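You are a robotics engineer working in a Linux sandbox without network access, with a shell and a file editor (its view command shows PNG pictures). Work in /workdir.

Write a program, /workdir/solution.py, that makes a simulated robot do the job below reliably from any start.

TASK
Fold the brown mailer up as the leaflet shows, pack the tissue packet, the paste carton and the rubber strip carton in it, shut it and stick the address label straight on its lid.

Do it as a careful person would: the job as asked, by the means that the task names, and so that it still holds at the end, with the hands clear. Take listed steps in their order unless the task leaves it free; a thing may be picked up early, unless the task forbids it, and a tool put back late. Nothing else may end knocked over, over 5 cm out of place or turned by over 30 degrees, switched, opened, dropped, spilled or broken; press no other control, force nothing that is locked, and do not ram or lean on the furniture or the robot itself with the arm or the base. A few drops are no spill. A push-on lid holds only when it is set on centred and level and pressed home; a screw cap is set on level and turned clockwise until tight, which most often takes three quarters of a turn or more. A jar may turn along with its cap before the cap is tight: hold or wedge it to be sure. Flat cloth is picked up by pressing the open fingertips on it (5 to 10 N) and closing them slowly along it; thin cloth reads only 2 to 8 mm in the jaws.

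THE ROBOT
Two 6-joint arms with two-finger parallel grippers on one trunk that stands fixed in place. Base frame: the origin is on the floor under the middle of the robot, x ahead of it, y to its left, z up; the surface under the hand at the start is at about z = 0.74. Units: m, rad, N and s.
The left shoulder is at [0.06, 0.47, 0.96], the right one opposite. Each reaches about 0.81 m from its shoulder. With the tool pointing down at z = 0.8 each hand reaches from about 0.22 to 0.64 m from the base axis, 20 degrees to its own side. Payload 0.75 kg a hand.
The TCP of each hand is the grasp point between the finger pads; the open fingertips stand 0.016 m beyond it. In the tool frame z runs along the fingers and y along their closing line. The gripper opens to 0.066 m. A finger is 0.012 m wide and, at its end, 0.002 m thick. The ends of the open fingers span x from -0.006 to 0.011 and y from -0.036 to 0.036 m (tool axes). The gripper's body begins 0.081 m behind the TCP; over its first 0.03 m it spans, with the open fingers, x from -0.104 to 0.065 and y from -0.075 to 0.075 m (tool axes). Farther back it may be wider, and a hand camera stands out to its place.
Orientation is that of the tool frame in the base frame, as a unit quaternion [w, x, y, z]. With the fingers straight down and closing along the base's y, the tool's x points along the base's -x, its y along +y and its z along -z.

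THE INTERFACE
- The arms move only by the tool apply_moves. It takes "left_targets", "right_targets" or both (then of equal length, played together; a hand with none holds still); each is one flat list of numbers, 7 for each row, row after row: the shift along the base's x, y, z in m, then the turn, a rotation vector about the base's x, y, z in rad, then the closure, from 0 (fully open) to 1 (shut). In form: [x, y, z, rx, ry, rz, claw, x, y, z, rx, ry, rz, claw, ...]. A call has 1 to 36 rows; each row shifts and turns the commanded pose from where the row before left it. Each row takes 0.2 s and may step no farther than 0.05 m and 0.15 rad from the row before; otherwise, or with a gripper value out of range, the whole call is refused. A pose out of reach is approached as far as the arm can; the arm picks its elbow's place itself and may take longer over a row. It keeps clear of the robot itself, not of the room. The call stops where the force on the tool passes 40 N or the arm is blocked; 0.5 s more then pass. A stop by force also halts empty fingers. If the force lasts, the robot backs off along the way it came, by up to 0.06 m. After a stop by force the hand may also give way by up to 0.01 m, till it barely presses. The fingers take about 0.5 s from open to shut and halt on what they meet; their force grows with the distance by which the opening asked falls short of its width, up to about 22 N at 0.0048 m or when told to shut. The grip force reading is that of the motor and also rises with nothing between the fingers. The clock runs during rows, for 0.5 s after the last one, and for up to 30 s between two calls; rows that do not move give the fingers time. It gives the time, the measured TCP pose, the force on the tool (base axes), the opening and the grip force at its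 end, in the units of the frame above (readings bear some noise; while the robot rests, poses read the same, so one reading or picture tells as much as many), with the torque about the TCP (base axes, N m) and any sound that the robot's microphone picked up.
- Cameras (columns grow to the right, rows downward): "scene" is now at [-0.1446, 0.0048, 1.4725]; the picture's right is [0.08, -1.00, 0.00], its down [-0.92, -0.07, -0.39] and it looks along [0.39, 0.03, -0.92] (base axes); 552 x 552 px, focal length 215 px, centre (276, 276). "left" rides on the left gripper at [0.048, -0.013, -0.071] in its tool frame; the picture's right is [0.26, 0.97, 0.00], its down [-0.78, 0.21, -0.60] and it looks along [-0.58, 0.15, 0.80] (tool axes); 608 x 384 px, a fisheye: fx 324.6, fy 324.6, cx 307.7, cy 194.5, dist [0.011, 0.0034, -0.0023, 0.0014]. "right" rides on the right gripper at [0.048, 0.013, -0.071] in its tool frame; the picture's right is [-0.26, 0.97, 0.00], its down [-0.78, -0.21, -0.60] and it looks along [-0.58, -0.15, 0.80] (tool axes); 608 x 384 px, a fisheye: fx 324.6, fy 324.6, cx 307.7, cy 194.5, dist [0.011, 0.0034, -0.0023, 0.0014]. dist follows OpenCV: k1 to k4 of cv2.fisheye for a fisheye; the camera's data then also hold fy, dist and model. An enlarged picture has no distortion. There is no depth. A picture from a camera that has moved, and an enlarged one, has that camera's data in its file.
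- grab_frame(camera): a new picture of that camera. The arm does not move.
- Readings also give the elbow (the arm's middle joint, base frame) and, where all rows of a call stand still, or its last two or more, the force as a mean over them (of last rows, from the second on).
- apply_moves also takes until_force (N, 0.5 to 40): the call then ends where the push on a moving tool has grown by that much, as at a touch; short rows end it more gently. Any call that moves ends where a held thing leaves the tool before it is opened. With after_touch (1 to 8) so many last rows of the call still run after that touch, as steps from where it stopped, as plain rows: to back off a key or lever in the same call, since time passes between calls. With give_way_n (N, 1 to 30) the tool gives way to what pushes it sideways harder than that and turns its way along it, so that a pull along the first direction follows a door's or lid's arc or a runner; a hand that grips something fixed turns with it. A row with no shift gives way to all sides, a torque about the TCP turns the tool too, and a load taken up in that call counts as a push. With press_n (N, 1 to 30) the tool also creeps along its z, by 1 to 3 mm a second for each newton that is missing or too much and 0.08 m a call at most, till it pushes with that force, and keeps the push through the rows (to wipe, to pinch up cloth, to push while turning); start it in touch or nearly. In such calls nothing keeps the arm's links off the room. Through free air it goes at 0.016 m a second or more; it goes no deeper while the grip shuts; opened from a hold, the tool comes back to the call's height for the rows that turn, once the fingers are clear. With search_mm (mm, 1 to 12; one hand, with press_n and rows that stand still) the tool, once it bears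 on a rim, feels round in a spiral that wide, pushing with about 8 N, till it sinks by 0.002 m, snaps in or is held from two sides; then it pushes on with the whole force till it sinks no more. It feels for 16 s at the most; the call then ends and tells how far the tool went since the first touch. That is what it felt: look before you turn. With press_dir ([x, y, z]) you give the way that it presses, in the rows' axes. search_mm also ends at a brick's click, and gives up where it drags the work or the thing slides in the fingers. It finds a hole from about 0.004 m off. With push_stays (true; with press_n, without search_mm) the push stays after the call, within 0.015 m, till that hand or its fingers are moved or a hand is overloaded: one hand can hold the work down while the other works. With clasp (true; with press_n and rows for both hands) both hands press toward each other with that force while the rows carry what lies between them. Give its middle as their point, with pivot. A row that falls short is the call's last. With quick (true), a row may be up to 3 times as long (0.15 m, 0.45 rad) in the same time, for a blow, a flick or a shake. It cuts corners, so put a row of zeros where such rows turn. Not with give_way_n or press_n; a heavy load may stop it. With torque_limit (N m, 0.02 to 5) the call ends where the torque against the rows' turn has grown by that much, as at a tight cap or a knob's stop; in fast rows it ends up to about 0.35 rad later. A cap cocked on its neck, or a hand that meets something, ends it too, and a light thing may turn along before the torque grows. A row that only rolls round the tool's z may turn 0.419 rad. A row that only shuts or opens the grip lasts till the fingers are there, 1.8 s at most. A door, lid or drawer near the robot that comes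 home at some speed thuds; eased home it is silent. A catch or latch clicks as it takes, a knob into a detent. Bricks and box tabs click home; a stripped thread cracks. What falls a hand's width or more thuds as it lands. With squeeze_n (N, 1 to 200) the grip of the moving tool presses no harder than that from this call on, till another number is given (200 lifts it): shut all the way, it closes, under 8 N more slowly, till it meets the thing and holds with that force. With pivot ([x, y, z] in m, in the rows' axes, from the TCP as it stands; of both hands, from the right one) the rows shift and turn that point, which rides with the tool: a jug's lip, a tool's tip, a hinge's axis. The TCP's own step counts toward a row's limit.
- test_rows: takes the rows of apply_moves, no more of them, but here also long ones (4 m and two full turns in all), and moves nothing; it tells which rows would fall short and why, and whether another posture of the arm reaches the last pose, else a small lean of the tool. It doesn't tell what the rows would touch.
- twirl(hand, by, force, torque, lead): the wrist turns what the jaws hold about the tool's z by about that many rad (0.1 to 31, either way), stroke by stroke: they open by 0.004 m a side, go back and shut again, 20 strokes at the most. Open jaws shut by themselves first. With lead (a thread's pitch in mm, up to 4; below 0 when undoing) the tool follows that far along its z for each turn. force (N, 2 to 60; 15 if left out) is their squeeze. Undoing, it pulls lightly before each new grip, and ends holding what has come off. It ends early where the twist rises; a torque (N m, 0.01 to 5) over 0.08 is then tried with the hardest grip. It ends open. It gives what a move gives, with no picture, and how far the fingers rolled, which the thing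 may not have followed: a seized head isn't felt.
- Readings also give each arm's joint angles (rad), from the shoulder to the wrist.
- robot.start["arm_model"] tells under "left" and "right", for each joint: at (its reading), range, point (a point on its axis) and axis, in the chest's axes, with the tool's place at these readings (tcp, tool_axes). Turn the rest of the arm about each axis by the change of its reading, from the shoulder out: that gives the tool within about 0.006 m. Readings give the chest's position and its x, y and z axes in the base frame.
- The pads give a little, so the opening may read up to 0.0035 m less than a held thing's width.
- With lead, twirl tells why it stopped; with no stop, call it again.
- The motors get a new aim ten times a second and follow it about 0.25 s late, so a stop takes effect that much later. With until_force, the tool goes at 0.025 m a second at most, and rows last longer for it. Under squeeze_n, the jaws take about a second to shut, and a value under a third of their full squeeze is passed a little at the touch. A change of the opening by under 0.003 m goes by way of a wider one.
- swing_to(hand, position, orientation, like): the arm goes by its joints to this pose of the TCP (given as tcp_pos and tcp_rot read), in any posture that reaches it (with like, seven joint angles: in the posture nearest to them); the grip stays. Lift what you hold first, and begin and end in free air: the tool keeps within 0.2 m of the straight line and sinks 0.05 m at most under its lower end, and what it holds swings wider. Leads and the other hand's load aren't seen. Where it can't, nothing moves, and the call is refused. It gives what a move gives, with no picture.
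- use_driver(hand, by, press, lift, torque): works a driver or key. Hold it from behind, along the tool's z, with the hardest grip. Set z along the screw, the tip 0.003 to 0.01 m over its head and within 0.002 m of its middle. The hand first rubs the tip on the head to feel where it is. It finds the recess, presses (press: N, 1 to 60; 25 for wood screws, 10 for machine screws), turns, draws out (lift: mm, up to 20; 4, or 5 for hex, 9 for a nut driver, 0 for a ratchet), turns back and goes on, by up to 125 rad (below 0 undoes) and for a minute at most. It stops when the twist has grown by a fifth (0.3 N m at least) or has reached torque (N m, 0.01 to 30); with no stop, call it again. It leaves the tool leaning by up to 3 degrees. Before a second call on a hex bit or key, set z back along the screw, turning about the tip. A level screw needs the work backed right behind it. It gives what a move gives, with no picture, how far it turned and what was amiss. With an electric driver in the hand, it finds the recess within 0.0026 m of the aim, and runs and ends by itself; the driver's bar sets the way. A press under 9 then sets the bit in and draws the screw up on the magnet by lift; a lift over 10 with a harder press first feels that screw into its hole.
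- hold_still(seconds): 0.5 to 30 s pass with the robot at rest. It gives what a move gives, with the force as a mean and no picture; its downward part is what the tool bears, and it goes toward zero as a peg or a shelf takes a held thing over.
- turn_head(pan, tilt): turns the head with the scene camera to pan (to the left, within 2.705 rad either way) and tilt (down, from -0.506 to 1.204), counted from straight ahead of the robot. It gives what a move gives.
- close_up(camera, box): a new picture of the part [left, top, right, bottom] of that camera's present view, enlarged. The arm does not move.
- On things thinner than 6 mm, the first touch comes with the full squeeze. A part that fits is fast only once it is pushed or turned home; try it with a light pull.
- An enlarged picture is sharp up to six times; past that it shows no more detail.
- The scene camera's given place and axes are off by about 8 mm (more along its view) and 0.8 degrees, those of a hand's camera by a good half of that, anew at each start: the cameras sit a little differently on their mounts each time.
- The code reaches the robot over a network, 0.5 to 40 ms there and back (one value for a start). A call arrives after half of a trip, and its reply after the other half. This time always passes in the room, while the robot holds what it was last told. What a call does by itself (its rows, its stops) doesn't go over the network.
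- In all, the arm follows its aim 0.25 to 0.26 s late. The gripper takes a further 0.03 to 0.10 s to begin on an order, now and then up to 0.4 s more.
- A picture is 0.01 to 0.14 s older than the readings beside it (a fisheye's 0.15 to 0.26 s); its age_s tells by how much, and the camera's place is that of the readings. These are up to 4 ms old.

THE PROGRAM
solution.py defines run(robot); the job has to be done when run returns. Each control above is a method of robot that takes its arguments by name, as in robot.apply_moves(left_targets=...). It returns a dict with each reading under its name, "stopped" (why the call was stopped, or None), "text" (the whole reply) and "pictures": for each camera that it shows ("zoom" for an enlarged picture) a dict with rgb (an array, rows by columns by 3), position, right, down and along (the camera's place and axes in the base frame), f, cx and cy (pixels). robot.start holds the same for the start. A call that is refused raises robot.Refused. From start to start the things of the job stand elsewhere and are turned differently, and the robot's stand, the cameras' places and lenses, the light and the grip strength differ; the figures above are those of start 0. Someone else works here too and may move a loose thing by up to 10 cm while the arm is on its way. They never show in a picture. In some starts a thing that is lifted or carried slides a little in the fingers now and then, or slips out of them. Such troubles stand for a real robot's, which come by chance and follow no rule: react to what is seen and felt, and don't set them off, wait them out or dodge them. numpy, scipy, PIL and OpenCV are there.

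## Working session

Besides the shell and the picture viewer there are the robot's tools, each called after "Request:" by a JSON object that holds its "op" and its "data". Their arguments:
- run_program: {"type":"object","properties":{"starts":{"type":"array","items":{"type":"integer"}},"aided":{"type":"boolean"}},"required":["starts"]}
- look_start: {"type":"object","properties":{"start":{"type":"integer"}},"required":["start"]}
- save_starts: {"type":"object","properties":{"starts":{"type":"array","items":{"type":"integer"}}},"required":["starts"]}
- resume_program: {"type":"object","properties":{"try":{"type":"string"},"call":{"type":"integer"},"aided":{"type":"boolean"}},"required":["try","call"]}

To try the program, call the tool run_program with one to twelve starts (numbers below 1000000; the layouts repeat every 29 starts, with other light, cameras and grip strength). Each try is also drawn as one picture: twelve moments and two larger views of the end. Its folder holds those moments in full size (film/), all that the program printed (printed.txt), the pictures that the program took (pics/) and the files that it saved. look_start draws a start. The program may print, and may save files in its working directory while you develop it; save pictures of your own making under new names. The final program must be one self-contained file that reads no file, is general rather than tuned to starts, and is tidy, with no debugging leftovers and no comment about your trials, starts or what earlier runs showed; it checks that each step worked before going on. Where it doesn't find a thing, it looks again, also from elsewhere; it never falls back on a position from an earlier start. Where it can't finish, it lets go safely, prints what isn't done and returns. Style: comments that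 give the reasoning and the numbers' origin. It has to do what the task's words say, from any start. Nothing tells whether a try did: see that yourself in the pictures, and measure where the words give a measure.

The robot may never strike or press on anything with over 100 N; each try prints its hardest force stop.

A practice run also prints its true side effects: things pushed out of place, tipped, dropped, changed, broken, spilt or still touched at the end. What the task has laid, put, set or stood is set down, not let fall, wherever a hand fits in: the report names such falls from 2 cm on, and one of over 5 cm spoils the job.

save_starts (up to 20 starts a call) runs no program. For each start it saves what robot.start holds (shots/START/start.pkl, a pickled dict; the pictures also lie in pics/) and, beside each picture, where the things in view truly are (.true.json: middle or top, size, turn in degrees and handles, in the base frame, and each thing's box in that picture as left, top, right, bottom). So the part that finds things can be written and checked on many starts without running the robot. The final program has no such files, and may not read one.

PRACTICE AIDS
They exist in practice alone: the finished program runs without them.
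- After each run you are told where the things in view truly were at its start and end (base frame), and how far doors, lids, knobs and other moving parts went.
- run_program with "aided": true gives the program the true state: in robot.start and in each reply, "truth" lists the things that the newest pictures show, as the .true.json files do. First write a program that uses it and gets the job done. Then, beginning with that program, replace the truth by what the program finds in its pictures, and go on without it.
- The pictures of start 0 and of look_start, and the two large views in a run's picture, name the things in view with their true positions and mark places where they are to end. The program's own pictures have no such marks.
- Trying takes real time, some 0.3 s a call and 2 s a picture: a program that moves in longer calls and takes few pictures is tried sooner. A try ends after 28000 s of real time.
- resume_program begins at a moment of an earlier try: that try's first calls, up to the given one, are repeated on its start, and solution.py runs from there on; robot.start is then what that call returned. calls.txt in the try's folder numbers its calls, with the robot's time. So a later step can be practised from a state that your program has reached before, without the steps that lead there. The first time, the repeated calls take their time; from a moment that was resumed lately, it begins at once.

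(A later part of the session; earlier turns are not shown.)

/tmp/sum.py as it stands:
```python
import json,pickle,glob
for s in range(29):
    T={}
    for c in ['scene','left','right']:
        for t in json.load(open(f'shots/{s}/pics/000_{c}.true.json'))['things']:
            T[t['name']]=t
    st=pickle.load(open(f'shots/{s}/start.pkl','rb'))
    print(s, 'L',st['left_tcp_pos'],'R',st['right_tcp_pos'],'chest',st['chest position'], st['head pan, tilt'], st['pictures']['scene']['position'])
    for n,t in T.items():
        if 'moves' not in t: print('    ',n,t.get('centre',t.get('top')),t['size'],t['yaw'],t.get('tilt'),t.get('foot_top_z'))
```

```bash
cd /workdir; ls -R runs/003_start0; cat runs/003_start0/calls.txt; python3 /tmp/sum.py | grep -E "^[0-9]|brown mailer \[|tissue|paste|rubber" | tail -50 | cut -c1-100
```

```text
runs/003_start0:
calls.txt
film
film.png
pics
printed.txt
solution.py

runs/003_start0/film:
00_0s.png
01_0s.png
02_0s.png
03_0s.png
04_0s.png
05_0s.png
06_2s.png
07_2s.png
08_2s.png
09_2s.png
10_2s.png
11_2s.png

runs/003_start0/pics:
000_left.json
000_left.png
000_right.json
000_right.png
000_scene.json
000_scene.png
002_zoom.json
002_zoom.png
003_zoom.json
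003_zoom.png
004_zoom.json
004_zoom.png
005_zoom.json
005_zoom.png
006_zoom.json
006_zoom.png
007_zoom.json
007_zoom.png
008_zoom.json
008_zoom.png
009_zoom.json
009_zoom.png
1 1.6 s apply_moves
2 1.7 s close_up
3 1.7 s close_up
4 1.8 s close_up
5 1.8 s close_up
6 1.8 s close_up
7 1.9 s close_up
8 1.9 s close_up
9 1.9 s close_up
19 L [0.3497, 0.23, 1.0798] R [0.3271, -0.1357, 1.0025] chest [0.0001, -0.0, 0.9598] [-0.042, 0.892]
     brown mailer [0.337, -0.043, 0.75] [0.186, 0.095, 0.003] -89.0 0 [0.749, 0.752]
     tissue packet [0.477, 0.376, 0.757] [0.12, 0.03, 0.016] -168.0 0 [0.749, 0.765]
     paste carton [0.328, 0.265, 0.758] [0.084, 0.026, 0.018] -174.0 0 [0.749, 0.767]
     rubber strip carton [0.532, 0.159, 0.757] [0.052, 0.04, 0.016] 165.0 0 [0.749, 0.765]
20 L [0.4577, 0.3627, 0.9897] R [0.2901, 0.0007, 1.0436] chest [0.0001, -0.0, 0.96] [-0.01, 1.157] [
     brown mailer [0.345, 0.038, 0.75] [0.186, 0.095, 0.003] -90.0 0 [0.749, 0.752]
     tissue packet [0.542, 0.287, 0.757] [0.12, 0.03, 0.016] 82.0 0 [0.749, 0.765]
     paste carton [0.53, 0.405, 0.758] [0.084, 0.026, 0.018] -179.0 0 [0.749, 0.767]
     rubber strip carton [0.308, 0.403, 0.757] [0.052, 0.04, 0.016] -24.0 0 [0.749, 0.765]
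21 L [0.3484, 0.2312, 1.0898] R [0.3506, -0.0487, 0.9892] chest [0.0001, 0.0001, 0.96] [-0.026, 0.78
     brown mailer [0.345, -0.03, 0.75] [0.186, 0.095, 0.003] -90.0 0 [0.749, 0.752]
     tissue packet [0.484, 0.399, 0.757] [0.12, 0.03, 0.016] 36.0 0 [0.749, 0.765]
     paste carton [0.35, 0.373, 0.758] [0.084, 0.026, 0.018] 174.0 0 [0.749, 0.767]
     rubber strip carton [0.54, 0.191, 0.757] [0.052, 0.04, 0.016] 76.0 0 [0.749, 0.765]
22 L [0.346, 0.2358, 1.0525] R [0.3357, -0.1131, 0.9864] chest [0.0001, 0.0, 0.96] [-0.047, 0.73] [-
     brown mailer [0.398, -0.025, 0.75] [0.186, 0.095, 0.003] -90.0 0 [0.749, 0.752]
     tissue packet [0.344, 0.299, 0.757] [0.12, 0.03, 0.016] -121.0 0 [0.749, 0.765]
     paste carton [0.589, 0.367, 0.758] [0.084, 0.026, 0.018] -53.0 0 [0.749, 0.767]
     rubber strip carton [0.599, 0.175, 0.757] [0.052, 0.04, 0.016] -54.0 0 [0.749, 0.765]
23 L [0.4263, 0.2995, 1.0328] R [0.3466, -0.0725, 1.0154] chest [0.0002, -0.0001, 0.9601] [0.19, 0.7
     brown mailer [0.395, 0.035, 0.75] [0.186, 0.095, 0.003] -90.0 0 [0.749, 0.752]
     tissue packet [0.52, 0.418, 0.757] [0.12, 0.03, 0.016] -74.0 0 [0.749, 0.765]
     paste carton [0.621, 0.195, 0.758] [0.084, 0.026, 0.018] -72.0 0 [0.749, 0.767]
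     rubber strip carton [0.31, 0.295, 0.757] [0.052, 0.04, 0.016] -99.0 0 [0.749, 0.765]
24 L [0.349, 0.276, 0.9872] R [0.3534, 0.0126, 0.958] chest [-0.0001, 0.0, 0.9599] [0.115, 0.962] [-
     brown mailer [0.334, 0.036, 0.75] [0.186, 0.095, 0.003] -90.0 0 [0.749, 0.752]
     tissue packet [0.516, 0.345, 0.757] [0.12, 0.03, 0.016] 29.0 0 [0.749, 0.765]
     paste carton [0.468, 0.437, 0.758] [0.084, 0.026, 0.018] -35.0 0 [0.749, 0.767]
     rubber strip carton [0.308, 0.402, 0.757] [0.052, 0.04, 0.016] -66.0 0 [0.749, 0.765]
25 L [0.3439, 0.2375, 0.9906] R [0.278, -0.0836, 1.063] chest [-0.0001, -0.0, 0.96] [-0.031, 0.867] 
     brown mailer [0.337, -0.049, 0.75] [0.186, 0.095, 0.003] -91.0 0 [0.749, 0.752]
     tissue packet [0.485, 0.16, 0.757] [0.12, 0.03, 0.016] 96.0 0 [0.749, 0.765]
     paste carton [0.377, 0.356, 0.758] [0.084, 0.026, 0.018] 49.0 0 [0.749, 0.767]
     rubber strip carton [0.296, 0.347, 0.757] [0.052, 0.04, 0.016] 175.0 0 [0.749, 0.765]
26 L [0.3692, 0.1975, 1.0146] R [0.2791, -0.0794, 1.0596] chest [0.0, 0.0, 0.9601] [0.003, 0.97] [-1
     brown mailer [0.298, -0.025, 0.75] [0.186, 0.095, 0.003] -90.0 0 [0.749, 0.752]
     tissue packet [0.479, 0.329, 0.757] [0.12, 0.03, 0.016] -66.0 0 [0.749, 0.765]
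     paste carton [0.305, 0.389, 0.758] [0.084, 0.026, 0.018] 112.0 0 [0.749, 0.767]
     rubber strip carton [0.51, 0.178, 0.757] [0.052, 0.04, 0.016] -19.0 0 [0.749, 0.765]
27 L [0.4378, 0.3788, 1.0217] R [0.3517, -0.0419, 1.0082] chest [-0.0003, -0.0001, 0.96] [0.129, 0.9
     brown mailer [0.389, 0.076, 0.75] [0.186, 0.095, 0.003] -90.0 0 [0.749, 0.752]
     tissue packet [0.604, 0.388, 0.757] [0.12, 0.03, 0.016] 16.0 0 [0.749, 0.765]
     paste carton [0.347, 0.349, 0.758] [0.084, 0.026, 0.018] 10.0 0 [0.749, 0.767]
     rubber strip carton [0.355, 0.432, 0.757] [0.052, 0.04, 0.016] 22.0 0 [0.749, 0.765]
28 L [0.3235, 0.3186, 1.0173] R [0.3538, -0.0014, 0.9577] chest [-0.0, -0.0, 0.96] [0.044, 0.867] [-
     brown mailer [0.336, 0.067, 0.75] [0.186, 0.095, 0.003] -91.0 0 [0.749, 0.752]
     tissue packet [0.54, 0.387, 0.757] [0.12, 0.03, 0.016] -78.0 0 [0.749, 0.765]
     paste carton [0.324, 0.354, 0.758] [0.084, 0.026, 0.018] -11.0 0 [0.749, 0.767]
     rubber strip carton [0.467, 0.293, 0.757] [0.052, 0.04, 0.016] -129.0 0 [0.749, 0.765]
```

View /workdir/runs/003_start0/film.png

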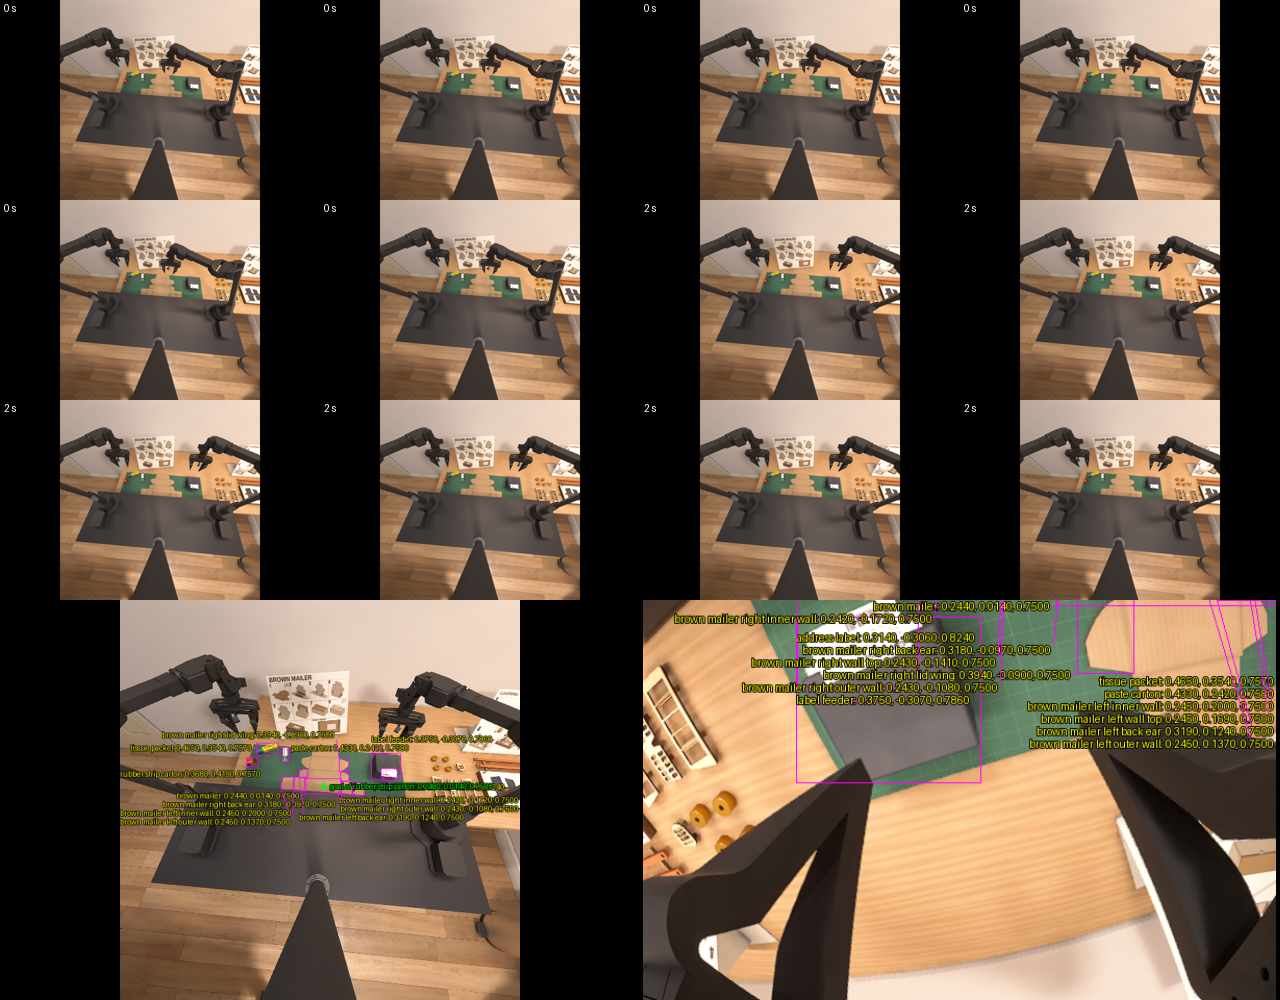

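```bash
cd /workdir; mkdir -p my; cat > mont.py <<'E'
import sys
from PIL import Image, ImageDraw
def mont(files,out,cols=2,w=None):
    ims=[Image.open(f).convert('RGB') for f in files]
    if w: ims=[i.resize((w,int(i.height*w/i.width)),Image.LANCZOS) for i in ims]
    W=max(i.width for i in ims);H=max(i.height for i in ims)
    rows=(len(ims)+cols-1)//cols
    M=Image.new('RGB',(W*cols,H*rows))
    for k,(i,f) in enumerate(zip(ims,files)):
        ImageDraw.Draw(i).text((3,3),f.split('/')[-1],fill=(255,255,0))
        M.paste(i,((k%cols)*W,(k//cols)*H))
    M.save(out)
if __name__=='__main__':
    mont(sys.argv[4:],sys.argv[1],int(sys.argv[2]),int(sys.argv[3]))
E
P=runs/003_start0/pics; python3 mont.py my/a.png 2 0 $P/003_zoom.png $P/004_zoom.png $P/005_zoom.png $P/006_zoom.png; python3 mont.py my/b.png 2 0 $P/002_zoom.png $P/007_zoom.png $P/008_zoom.png $P/009_zoom.png
```

```text
(no output)
```

View /workdir/my/a.png

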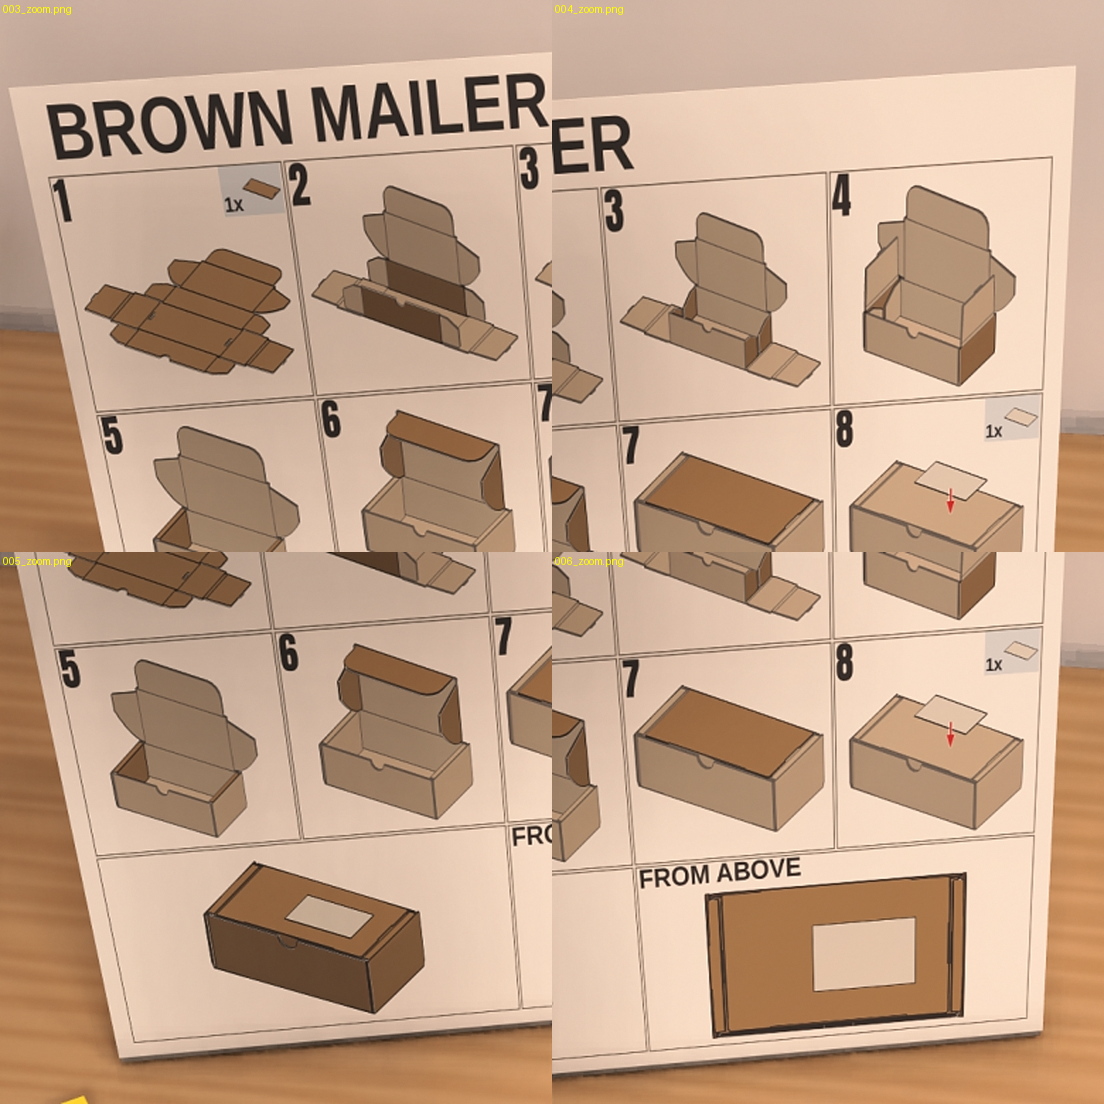

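View /workdir/my/b.png

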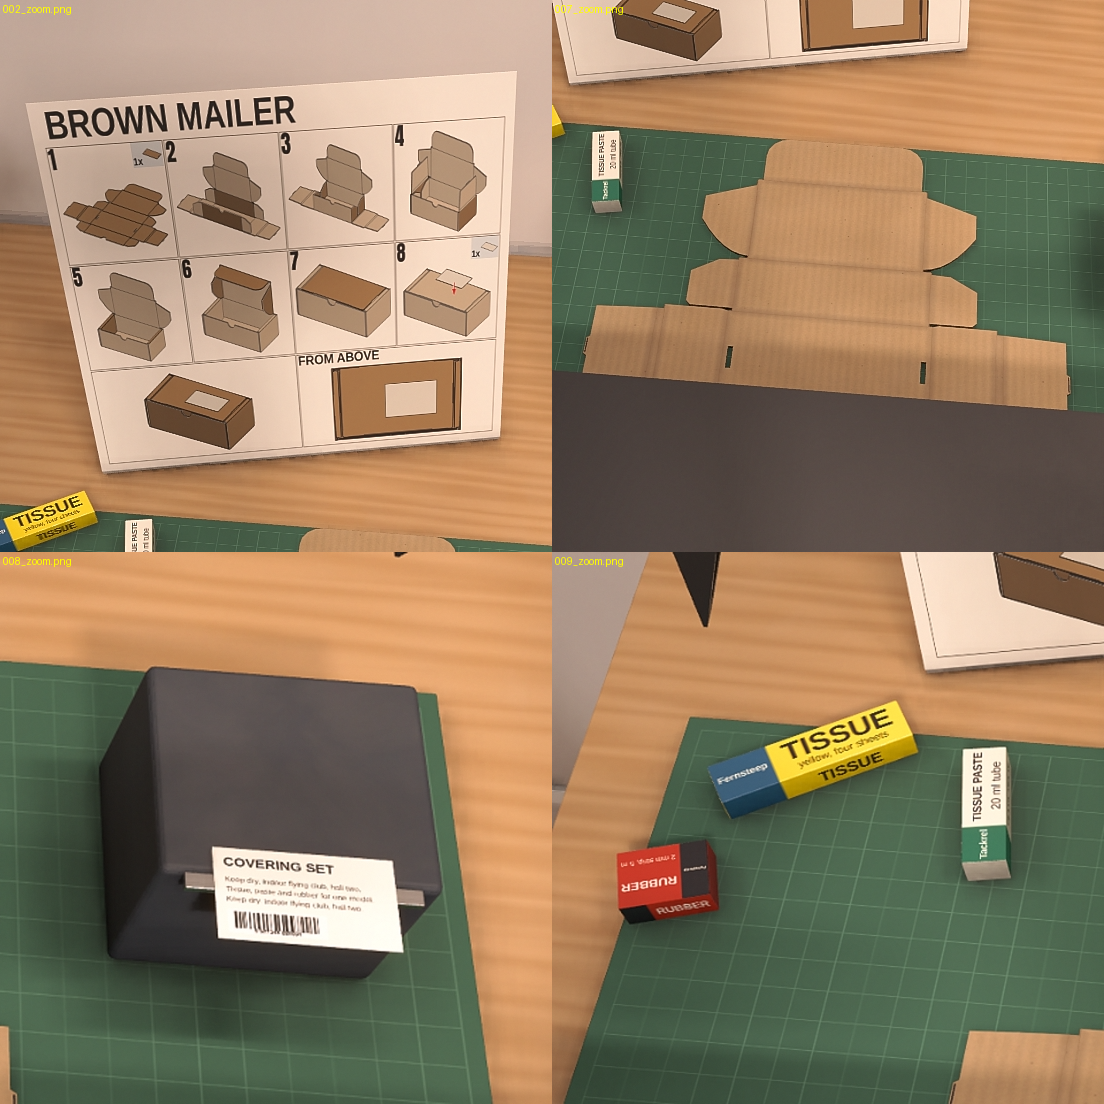

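```bash
cd /workdir; cat > /tmp/geo.py <<'E'
import json,numpy as np,collections
A=collections.defaultdict(list)
for s in range(29):
    T={}
    for c in ['scene','left','right']:
        for t in json.load(open(f'shots/{s}/pics/000_{c}.true.json'))['things']:
            T[t['name']]=t
    m=T['brown mailer']; c=np.array(m['centre'])
    if 'brown mailer back wall' in T:
        ax=T['brown mailer back wall']['axis']
    yaw=np.radians(m['yaw']+90)
    R=np.array([[np.cos(yaw),np.sin(yaw),0],[-np.sin(yaw),np.cos(yaw),0],[0,0,1]])
    for n,t in T.items():
        if n.startswith('brown') or n in('address label','label feeder','packing board') or True:
            d={}
            for k in('centre','pivot','top'):
                if k in t: d[k]=R@(np.array(t[k])-c)
            if 'handles' in t: d['h']=R@(np.array(t['handles'][0])-c)
            if 'size' in t: d['size']=np.array(t['size'])
            if 'axis' in t: d['axis']=np.array(t['axis'])
            if 'shut_open' in t: d['so']=np.array(t['shut_open'])
            A[n].append(d)
np.set_printoptions(precision=1,suppress=True)
for n,L in A.items():
    print(n,len(L),{k:(np.mean([d[k] for d in L],0)*(1000 if k not in('axis','so') else 1)).round(1).tolist() for k in L[0]}, np.std([d.get('centre',d.get('top')) for d in L],0)*1000)
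E
python3 /tmp/geo.py; python3 mont.py my/a.png 3 0 shots/{2,5,14,10,12,17}/pics/000_scene.png
```

```text
brown mailer 29 {'centre': [0.0, 0.0, 0.0], 'size': [186.0, 95.0, 3.0]} [0. 0. 0.]
tissue packet 29 {'centre': [154.6, 320.7, 7.0], 'size': [120.0, 30.0, 16.0]} [63.9 63.7  0. ]
brown mailer inside 29 {'top': [4.0, 0.0, 2.0], 'size': [142.0, 68.0]} [0. 0. 0.]
paste carton 29 {'centre': [70.2, 325.3, 8.0], 'size': [84.0, 26.0, 18.0]} [90.7 79.3  0. ]
rubber strip carton 29 {'centre': [56.6, 298.1, 7.0], 'size': [52.0, 40.0, 16.0]} [103.8  71.5   0. ]
address label 29 {'centre': [72.3, -319.9, 74.0], 'size': [76.0, 45.0, 0.0]} [1.7 0.3 0. ]
brown mailer back wall 24 {'centre': [76.8, 0.1, 0.0], 'pivot': [47.5, 0.1, 0.0], 'axis': [0.0, -1.0, 0.0], 'so': [90.0, 0.0]} [0.4 0.4 0. ]
brown mailer right back ear 19 {'centre': [75.0, -110.4, 0.0], 'pivot': [77.1, -89.8, 0.0], 'h': [71.3, -125.3, 0.0], 'axis': [-1.0, -0.0, 0.0], 'so': [90.0, 0.0]} [0.6 0.6 0. ]
brown mailer right lid wing 5 {'centre': [151.2, -103.4, 0.0], 'pivot': [149.8, -82.4, 0.0], 'h': [160.2, -123.4, 0.0], 'axis': [-1.0, 0.0, 0.0], 'so': [90.0, 0.0]} [0.7 0.6 0. ]
brown mailer lid 7 {'centre': [151.6, -0.0, 0.0], 'pivot': [105.6, -0.0, 0.0], 'axis': [0.0, -1.0, 0.0], 'so': [90.0, 0.0]} [0.5 0.8 0. ]
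packing board 20 {'centre': [72.0, 0.1, -6.0], 'size': [860.0, 360.0, 9.0]} [0.  0.3 0. ]
brown mailer right outer wall 29 {'centre': [-0.0, -122.4, 0.0], 'pivot': [-0.0, -93.0, 0.0], 'axis': [-1.0, 0.0, 0.0], 'so': [90.0, 0.0]} [0.7 0.5 0. ]
brown mailer tuck flap 1 {'centre': [222.0, -1.0, 0.0], 'pivot': [197.0, -1.0, 0.0], 'h': [240.0, -2.0, 0.0], 'axis': [-0.0, -1.0, 0.0], 'so': [90.0, 0.0]} [0. 0. 0.]
brown mailer right wall top 26 {'centre': [-0.0, -154.9, 0.0], 'pivot': [-0.1, -151.0, 0.0], 'axis': [-1.0, 0.0, 0.0], 'so': [90.0, 0.0]} [1.1 0.3 0. ]
brown mailer left lid wing 6 {'centre': [151.4, 102.6, 0.0], 'pivot': [150.1, 81.6, 0.0], 'h': [160.6, 122.6, 0.0], 'axis': [1.0, -0.0, 0.0], 'so': [90.0, 0.0]} [0.4 0.7 0. ]
brown mailer left back ear 13 {'centre': [75.1, 110.4, 0.0], 'pivot': [77.3, 90.0, 0.0], 'h': [71.4, 125.4, 0.0], 'axis': [1.0, -0.0, 0.0], 'so': [90.0, 0.0]} [0.5 0.5 0. ]
brown mailer left inner wall 21 {'centre': [0.0, 186.2, 0.0], 'pivot': [0.0, 158.1, 0.0], 'h': [0.1, 207.1, 0.0], 'axis': [1.0, -0.0, 0.0], 'so': [90.0, 0.0]} [0.8 0.4 0. ]
brown mailer left wall top 20 {'centre': [0.0, 155.0, 0.0], 'pivot': [0.0, 151.2, 0.0], 'axis': [1.0, -0.0, 0.0], 'so': [90.0, 0.0]} [0.7 0.  0. ]
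brown mailer left outer wall 15 {'centre': [-0.0, 122.7, 0.0], 'pivot': [0.0, 93.1, 0.0], 'axis': [1.0, -0.0, 0.0], 'so': [90.0, 0.0]} [0.5 0.4 0. ]
brown mailer left front ear 14 {'centre': [-75.0, 110.3, 0.0], 'pivot': [-77.1, 89.9, 0.0], 'h': [-71.2, 125.3, 0.0], 'axis': [1.0, -0.0, 0.0], 'so': [90.0, 0.0]} [0.4 0.5 0. ]
brown mailer right front ear 28 {'centre': [-74.9, -110.3, 0.0], 'pivot': [-77.2, -89.8, 0.0], 'h': [-71.2, -125.3, 0.0], 'axis': [-1.0, 0.0, 0.0], 'so': [90.0, 0.0]} [0.7 0.5 0. ]
brown mailer front wall 27 {'centre': [-76.1, 0.1, 0.0], 'pivot': [-47.6, 0.2, 0.0], 'axis': [0.0, 1.0, 0.0], 'so': [90.0, 0.0]} [0.3 0.6 0. ]
brown mailer right inner wall 15 {'centre': [-0.1, -186.1, 0.0], 'pivot': [-0.1, -158.0, 0.0], 'h': [-0.2, -207.0, 0.0], 'axis': [-1.0, 0.0, 0.0], 'so': [90.0, 0.0]} [1.1 0.2 0. ]
```

View /workdir/my/a.png

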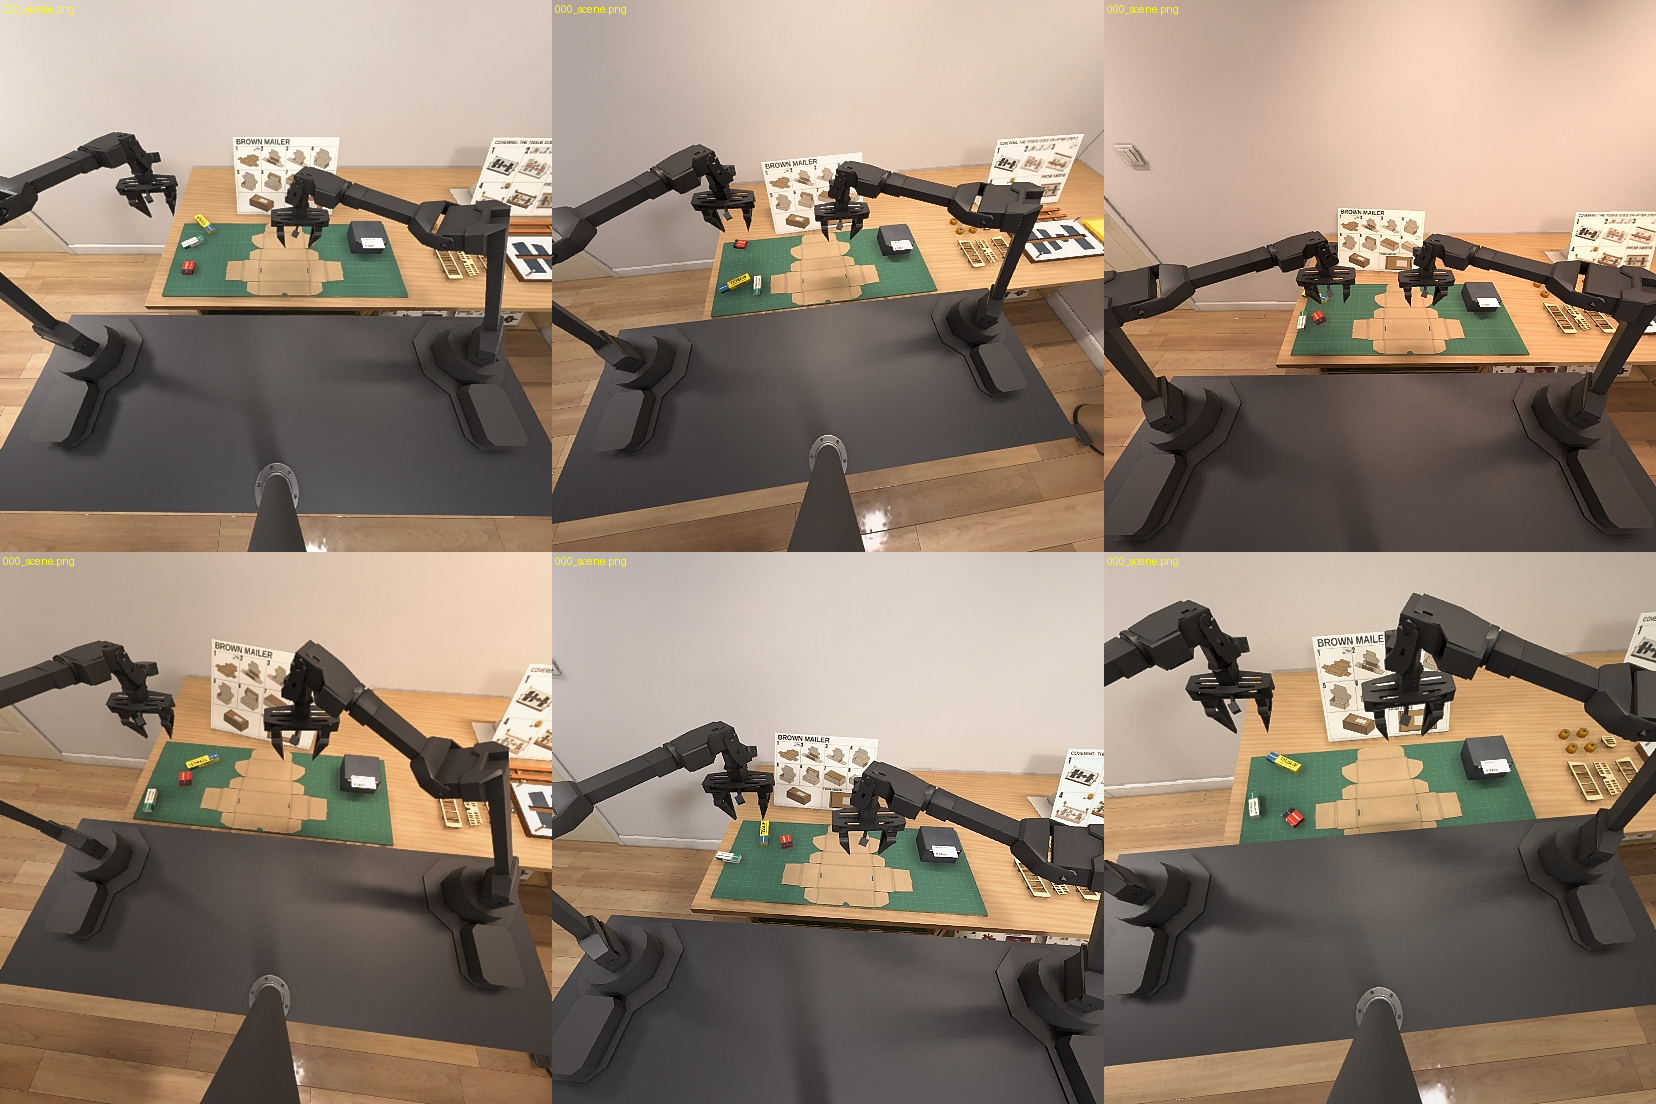

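```bash
cd /workdir
cat > solution.py <<'E'
import numpy as np, pickle, os, sys, time
from scipy.spatial.transform import Rotation as Ro
def rot(q): return Ro.from_quat([q[1],q[2],q[3],q[0]])
DOWN=Ro.from_quat([0,1,0,0])
def run(robot):
    print(os.getcwd())
    r=robot.start
    cmd={h:[np.array(r[h+'_tcp_pos']),rot(r[h+'_tcp_rot'])] for h in('left','right')}
    T={t['name']:t for t in r['truth']['things']} if isinstance(r['truth'],dict) else {t['name']:t for t in r['truth']}
    c=np.array(T['brown mailer']['centre'])
    log=[]
    def go(h,p,R,g=0,extra=2):
        p0,R0=cmd[h]; d=np.array(p)-p0; rv=(R*R0.inv()).as_rotvec()
        n=int(max(1,np.ceil(np.linalg.norm(d)/0.03),np.ceil(np.linalg.norm(rv)/0.12)))
        rows=(list(d/n)+list(rv/n)+[g])*n+[0,0,0,0,0,0,g]*extra
        t=time.time()
        r=robot.apply_moves(**{h+'_targets':[float(x) for x in rows]})
        cmd[h]=[np.array(p),R]
        print(h,'cmd',np.round(p,4),'err',np.round((np.array(r[h+'_tcp_pos'])-p)*1000,1),np.round(np.degrees((rot(r[h+'_tcp_rot'])*R.inv()).as_rotvec()),2),'F',r[h+'_wrist_force'],r['stopped'],r[h+'_width'],'%.2f'%(time.time()-t), list(r['pictures'].keys()))
        return r
    def pic(h):
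        r=robot.grab_frame(camera=h); log.append(r); return r
    go('left',[0.35,0.35,1.0],DOWN)
    for dp,e,g in [((0.03,0,0.25),(0,0,0),0),((0.03,0,0.15),(0,0,0),0),((0.03,0,0.15),(0,0,0),1),((0.1,0,0.15),(0,0,0),0),((0.0,-0.1,0.1),(0,0,0),0),((0.0,0.1,0.1),(0,0,0),0),
                 ((0.05,0,0.15),(0,0,45),0),((0.05,0,0.15),(0,0,-45),0),((0.05,0,0.15),(0,0,-90),0),((0.05,-0.05,0.12),(30,0,0),0),((0.05,-0.05,0.12),(45,0,0),0),((0.1,-0.05,0.12),(0,25,0),0),((0.0,-0.05,0.15),(0,-25,0),0),((0.03,0,0.15),(0,0,0),0),((0.0,-0.09,0.05),(0,0,0),0)]:
        r=go('right',c+dp,Ro.from_euler('xyz',e,degrees=True)*DOWN,g)
        pic('right')
    r=go('right',c+[0,-0.25,0.25],DOWN,0)
    log.append(robot.grab_frame(camera='scene'))
    print(r['text']); print(r.keys())
    pickle.dump(log,open('log.pkl','wb'))
E
python3 -c "import mujoco" ; python3 -c "import numba"; python3 -c "import matplotlib; print('mpl')"; which gcc g++
```

```text
Traceback (most recent call last):
  File "<string>", line 1, in <module>
    import numba
ModuleNotFoundError: No module named 'numba'
Traceback (most recent call last):
  File "<string>", line 1, in <module>
    import matplotlib; print('mpl')
    ^^^^^^^^^^^^^^^^^
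ModuleNotFoundError: No module named 'matplotlib'
which: no gcc in (/usr/local/sbin:/usr/local/bin:/usr/sbin:/usr/bin:/sbin:/bin)
which: no g++ in (/usr/local/sbin:/usr/local/bin:/usr/sbin:/usr/bin:/sbin:/bin)
```

Request:
{"op": "run_program", "data": {"starts": [2], "aided": true}}

```text
start 2: the program ran to its end; ended at 37 s after 33 calls; force stops 0; side effects: none; picture: runs/004_start2/film.png
truly, at the start (base frame, m): brown mailer middle [0.398, -0.025, 0.75], turned -90.0 degrees; tissue packet middle [0.637, 0.312, 0.757], turned 42.0 degrees; brown mailer inside top [0.402, -0.025, 0.752], turned -90.0 degrees; paste carton middle [0.532, 0.34, 0.758], turned 124.0 degrees; rubber strip carton middle [0.403, 0.332, 0.757], turned -1.0 degrees; address label middle [0.47, -0.345, 0.824], turned -90.0 degrees; brown mailer front wall middle [0.322, -0.025, 0.75], turned to 0.0 degrees (shut 90.0, open 0.0); brown mailer right front ear middle [0.323, -0.135, 0.75], turned to -0.0 degrees (shut 90.0, open 0.0); brown mailer right outer wall middle [0.398, -0.148, 0.75], turned to 0.0 degrees (shut 90.0, open 0.0); brown mailer back wall middle [0.475, -0.025, 0.75], turned to -0.0 degrees (shut 90.0, open 0.0); brown mailer right wall top middle [0.398, -0.18, 0.75], turned to -0.0 degrees (shut 90.0, open 0.0); packing board middle [0.47, -0.025, 0.744], turned -90.0 degrees; brown mailer left front ear middle [0.323, 0.085, 0.75], turned to -0.0 degrees (shut 90.0, open 0.0); brown mailer right back ear middle [0.473, -0.135, 0.75], turned to 0.0 degrees (shut 90.0, open 0.0); brown mailer left outer wall middle [0.398, 0.098, 0.75], turned to 0.0 degrees (shut 90.0, open 0.0); brown mailer right inner wall middle [0.398, -0.211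, 0.75], turned to -0.0 degrees (shut 90.0, open 0.0)
truly, at the end (base frame, m): brown mailer middle [0.398, -0.025, 0.75], turned -90.0 degrees; tissue packet middle [0.637, 0.312, 0.757], turned 42.0 degrees; brown mailer inside top [0.402, -0.025, 0.752], turned -90.0 degrees; paste carton middle [0.532, 0.34, 0.758], turned 124.0 degrees; rubber strip carton middle [0.403, 0.332, 0.757], turned -1.0 degrees; address label middle [0.47, -0.345, 0.824], turned -90.0 degrees; brown mailer right inner wall middle [0.398, -0.211, 0.75], turned to -0.0 degrees (shut 90.0, open 0.0); brown mailer right wall top middle [0.398, -0.18, 0.75], turned to -0.0 degrees (shut 90.0, open 0.0); label feeder middle [0.531, -0.345, 0.786], turned -90.0 degrees; brown mailer right outer wall middle [0.398, -0.148, 0.75], turned to 0.0 degrees (shut 90.0, open 0.0); brown mailer right front ear middle [0.323, -0.135, 0.75], turned to -0.0 degrees (shut 90.0, open 0.0); brown mailer right back ear middle [0.473, -0.135, 0.75], turned to 0.0 degrees (shut 90.0, open 0.0); brown mailer left inner wall middle [0.398, 0.161, 0.75], turned to -0.0 degrees (shut 90.0, open 0.0); brown mailer left wall top middle [0.398, 0.13, 0.75], turned to -0.0 degrees (shut 90.0, open 0.0); brown mailer right lid wing middle [0.549, -0.128, 0.75], turned to 0.0 degrees (shut 90.0, open 0.0); brown mailer left outer wall middle [0.398, 0.098, 0.75], turned to 0.0 degrees (shut 90.0, open 0.0)
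truly, parts that move: brown mailer front wall turns from 90 (shut) to 0 (open) degrees: 0 at the start, 0 to 0 on the way, 0 at the end; brown mailer right front ear turns from 90 (shut) to 0 (open) degrees: -0 at the start, -0 to -0 on the way, -0 at the end; brown mailer right outer wall turns from 90 (shut) to 0 (open) degrees: 0 at the start, 0 to 0 on the way, 0 at the end; brown mailer back wall turns from 90 (shut) to 0 (open) degrees: -0 at the start, -0 to -0 on the way, -0 at the end; brown mailer right wall top turns from 90 (shut) to 0 (open) degrees: -0 at the start, -0 to -0 on the way, -0 at the end; brown mailer left front ear turns from 90 (shut) to 0 (open) degrees: -0 at the start, -0 to -0 on the way, -0 at the end; brown mailer right back ear turns from 90 (shut) to 0 (open) degrees: 0 at the start, 0 to 0 on the way, 0 at the end; brown mailer left outer wall turns from 90 (shut) to 0 (open) degrees: 0 at the start, 0 to 0 on the way, 0 at the end
6.  -24.3] [-0.68  1.95 -0.18] F [13.5, 17.6, -1.4] None 0.0658 1.16 []
right cmd [ 0.448 -0.025  0.9  ] err [-37.  -28.4 -21.5] [-1.78  0.49  0.33] F [-6.4, -9.0, -5.7] None 0.0658 1.67 []
right cmd [ 0.448 -0.025  0.9  ] err [-36.1 -27.2 -14.2] [-2.11  0.16  0.32] F [-6.9, -9.0, -2.6] None 0.0658 1.12 []
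right cmd [ 0.448 -0.075  0.87 ] err [-37.3 -25.2 -15.5] [-0.09  0.81 -0.38] F [11.9, 9.3, -3.3] None 0.0658 1.77 []
right cmd [ 0.448 -0.075  0.87 ] err [-36.4 -24.6 -13.8] [ 0.03  0.79 -0.42] F [9.8, 7.4, -3.6] None 0.0658 0.76 []
right cmd [ 0.498 -0.075  0.87 ] err [-37.9 -26.3  -6.7] [ 2.79 -1.1  -1.2 ] F [-8.4, -8.0, 1.3] None 0.0658 1.08 []
right cmd [ 0.398 -0.075  0.9  ] err [-38.  -28.5 -15.4] [ 0.88 -0.54  1.84] F [6.9, 10.4, -2.8] None 0.0658 1.25 []
right cmd [ 0.428 -0.025  0.9  ] err [-41.1 -27.2  -5.9] [ 2.52 -1.6   0.69] F [-14.2, -16.6, -3.4] None 0.0658 0.84 []
right cmd [ 0.398 -0.115  0.8  ] err [-41.2 -29.5 -17.5] [ 1.6  -0.46  0.69] F [10.5, 11.8, -5.6] None 0.0658 1.01 []
right cmd [ 0.398 -0.275  1.   ] err [-39.2 -27.1 -13.5] [ 2.06 -0.11  0.57] F [-1.2, 0.8, -8.8] None 0.0658 1.27 []
t: 36.7
left_tcp_pos: [0.3487, 0.3495, 0.9984]
left_tcp_rot: [-0.001, 0.0, 1.0, 0.002]
left_wrist_force: [4.2, -1.3, -0.7]
left_mean force: [3.41, -1.06, -0.6]
left_moment: [-0.02, 0.02, 0.0]
left_width: 0.066
left_gripper_force: 0.0
left_joint angles: [0.396, -0.127, 0.0, 1.923, -0.003, 1.349, 0.396]
left_elbow: [0.0797, 0.4626, 1.2655]
right_tcp_pos: [0.3588, -0.3021, 0.9865]
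right_tcp_rot: [0.001, -0.005, 1.0, 0.018]
right_wrist_force: [-1.2, 0.8, -8.8]
right_mean force: [-1.83, 0.28, -8.78]
right_moment: [0.03, -0.4, -0.04]
right_width: 0.0658
right_gripper_force: 0.1
right_joint angles: [0.494, -0.035, 0.0, 1.862, 0.033, 1.299, 0.473]
right_elbow: [0.1032, -0.4481, 1.2632]
right joints allow a turn about the tool's z of: [2.443, -3.491]
chest position: [-0.0001, 0.0001, 0.9601]
chest axes: [[1.0, 0.0, 0.0], [0.0, 1.0, 0.0], [0.0, 0.0, 1.0]]
head pan, tilt: [0.007, 0.962]
dict_keys(['stopped', 'text', 't', 'left_tcp_pos', 'left_tcp_rot', 'left_wrist_force', 'left_mean force', 'left_moment', 'left_width', 'left_gripper_force', 'left_joint angles', 'left_elbow', 'right_tcp_pos', 'right_tcp_rot', 'right_wrist_force', 'right_mean force', 'right_moment', 'right_width', 'right_gripper_force', 'right_joint angles', 'right_elbow', "right joints allow a turn about the tool's z of", 'chest position', 'chest axes', 'head pan, tilt', 'truth', 'pictures'])
```

```bash
cd /workdir; python3 -c "import mujoco; print(mujoco.__version__)"; head -12 runs/004_start2/printed.txt; ls runs/004_start2 runs/004_start2/pics | head -60 | tr '\n' ' '; P=runs/004_start2/pics; python3 mont.py my/a.png 3 0 $P/{003,005,007,009,011,013,015,019,021,023,025,031}_right.png
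```

```text
3.10.0
/workdir/runs/004_start2
left cmd [0.35 0.35 1.  ] err [ 0.2 -0.4 -2.8] [0.34 0.46 0.23] F [12.6, -3.7, 3.0] None 0.066 0.78 []
right cmd [ 0.428 -0.025  1.   ] err [-20.5  -6.4  -8.3] [ 0.   -0.23  0.11] F [-9.3, -10.8, -2.7] None 0.0658 0.74 []
right cmd [ 0.428 -0.025  0.9  ] err [-22.3 -10.3 -26. ] [-1.26  0.92  0.23] F [17.6, 22.6, 0.5] None 0.0658 0.82 []
right cmd [ 0.428 -0.025  0.9  ] err [-22.3 -10.6 -25.8] [-1.15  1.15  0.23] F [-1.2, 0.0, -5.0] None 0.0001 0.79 []
right cmd [ 0.498 -0.025  0.9  ] err [-38.7  -9.1  -9.2] [ 0.11  0.   -0.11] F [-10.1, -9.3, 0.9] None 0.0658 0.60 []
right cmd [ 0.398 -0.125  0.85 ] err [-37.  -12.3 -16.6] [-0.92  0.92  0.  ] F [12.9, 13.2, -2.6] None 0.0658 1.09 []
right cmd [0.398 0.075 0.85 ] err [-35.  -26.2  -7.8] [ 0.11 -0.23  0.  ] F [-4.2, -7.4, 2.5] None 0.0658 0.95 []
right cmd [ 0.448 -0.025  0.9  ] err [-36.7 -26.  -24.3] [-0.68  1.95 -0.18] F [13.5, 17.6, -1.4] None 0.0658 1.16 []
right cmd [ 0.448 -0.025  0.9  ] err [-37.  -28.4 -21.5] [-1.78  0.49  0.33] F [-6.4, -9.0, -5.7] None 0.0658 1.67 []
right cmd [ 0.448 -0.025  0.9  ] err [-36.1 -27.2 -14.2] [-2.11  0.16  0.32] F [-6.9, -9.0, -2.6] None 0.0658 1.12 []
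right cmd [ 0.448 -0.075  0.87 ] err [-37.3 -25.2 -15.5] [-0.09  0.81 -0.38] F [11.9, 9.3, -3.3] None 0.0658 1.77 []
runs/004_start2: calls.txt film film.png log.pkl pics printed.txt solution.py  runs/004_start2/pics: 000_left.json 000_left.png 000_right.json 000_right.png 000_scene.json 000_scene.png 003_right.json 003_right.png 005_right.json 005_right.png 008_right.json 008_right.png 010_right.json 010_right.png 012_right.json 012_right.png 015_right.json 015_right.png 017_right.json 017_right.png 020_right.json 020_right.png 022_right.json 022_right.png 025_right.json 025_right.png 027_right.json 027_right.png 029_right.json 029_right.png 032_right.json 032_right.png 034_right.json 034_right.png 036_right.json 036_right.png 039_scene.json 039_scene.png Traceback (most recent call last):
  File "/workdir/mont.py", line 14, in <module>
    mont(sys.argv[4:],sys.argv[1],int(sys.argv[2]),int(sys.argv[3]))
    ~~~~^^^^^^^^^^^^^^^^^^^^^^^^^^^^^^^^^^^^^^^^^^^^^^^^^^^^^^^^^^^^
  File "/workdir/mont.py", line 4, in mont
    ims=[Image.open(f).convert('RGB') for f in files]
         ~~~~~~~~~~^^^
    fp = builtins.open(filename, "rb")
FileNotFoundError: [Errno 2] No such file or directory: 'runs/004_start2/pics/007_right.png'
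```

View /workdir/my/a.png

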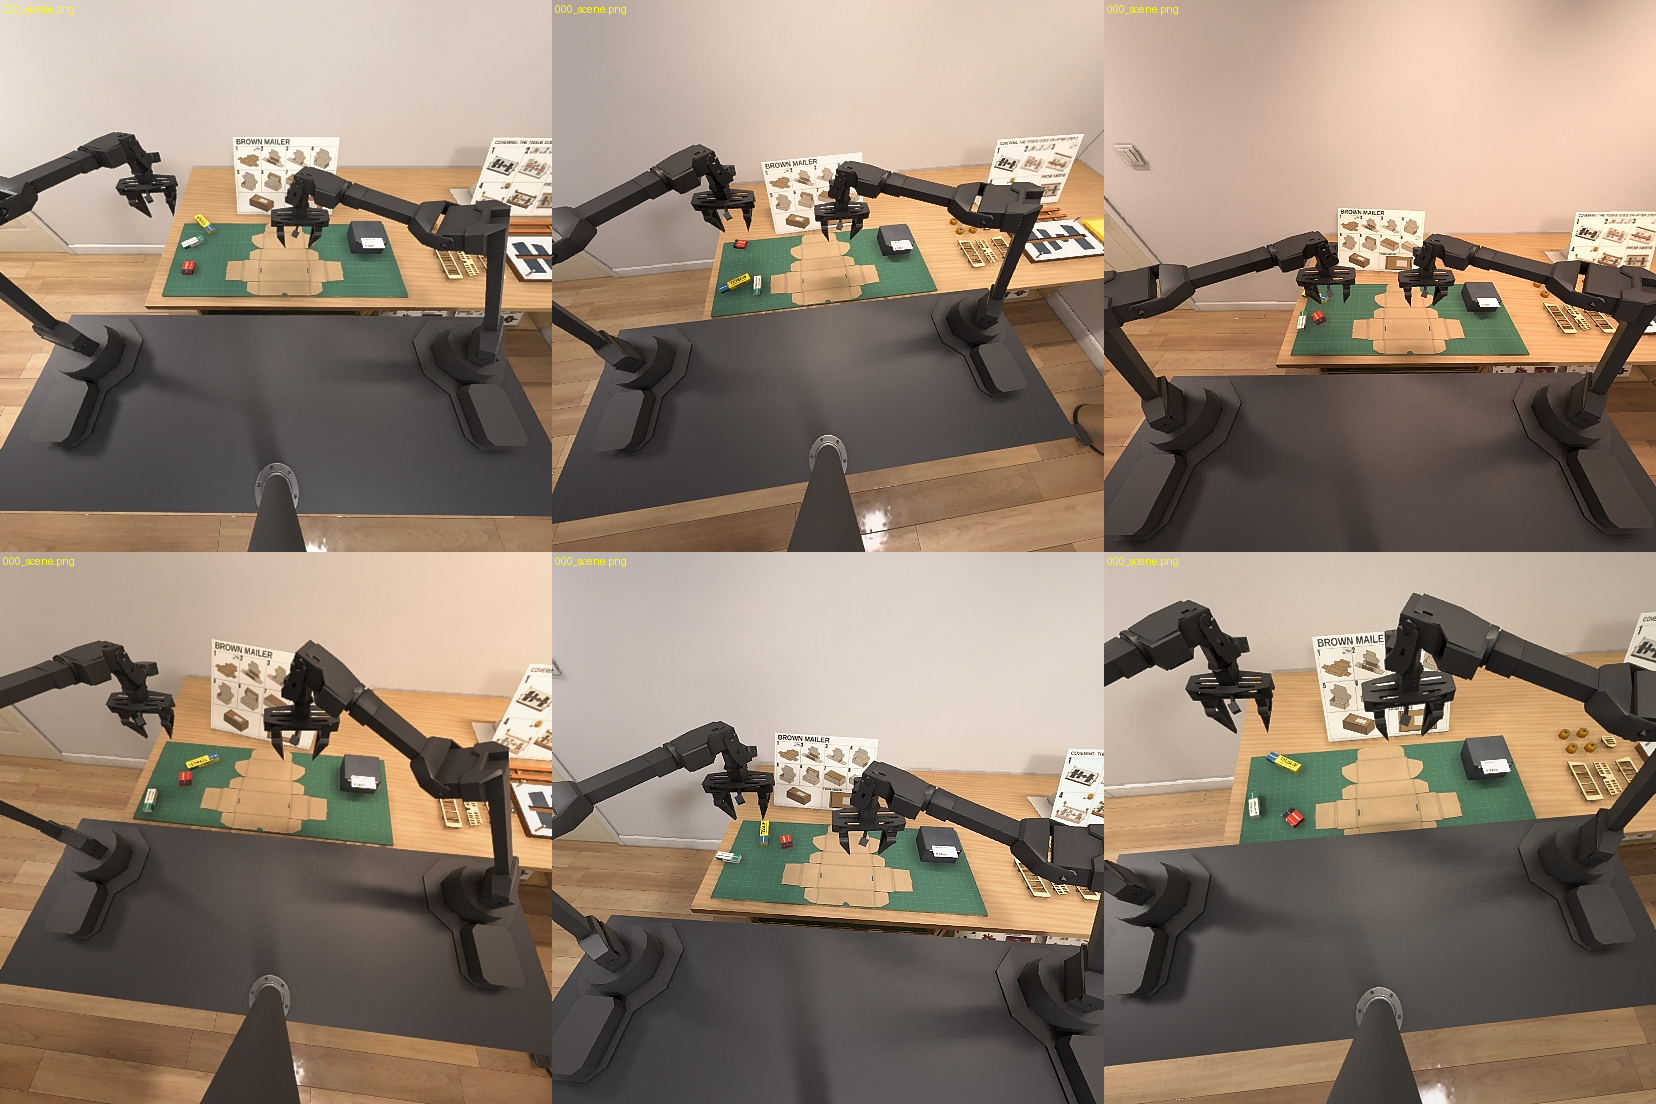

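```bash
cd /workdir; P=runs/004_start2/pics; python3 mont.py my/a.png 2 0 $P/{003,008,012,020,025,036}_right.png
```

```text
(no output)
```

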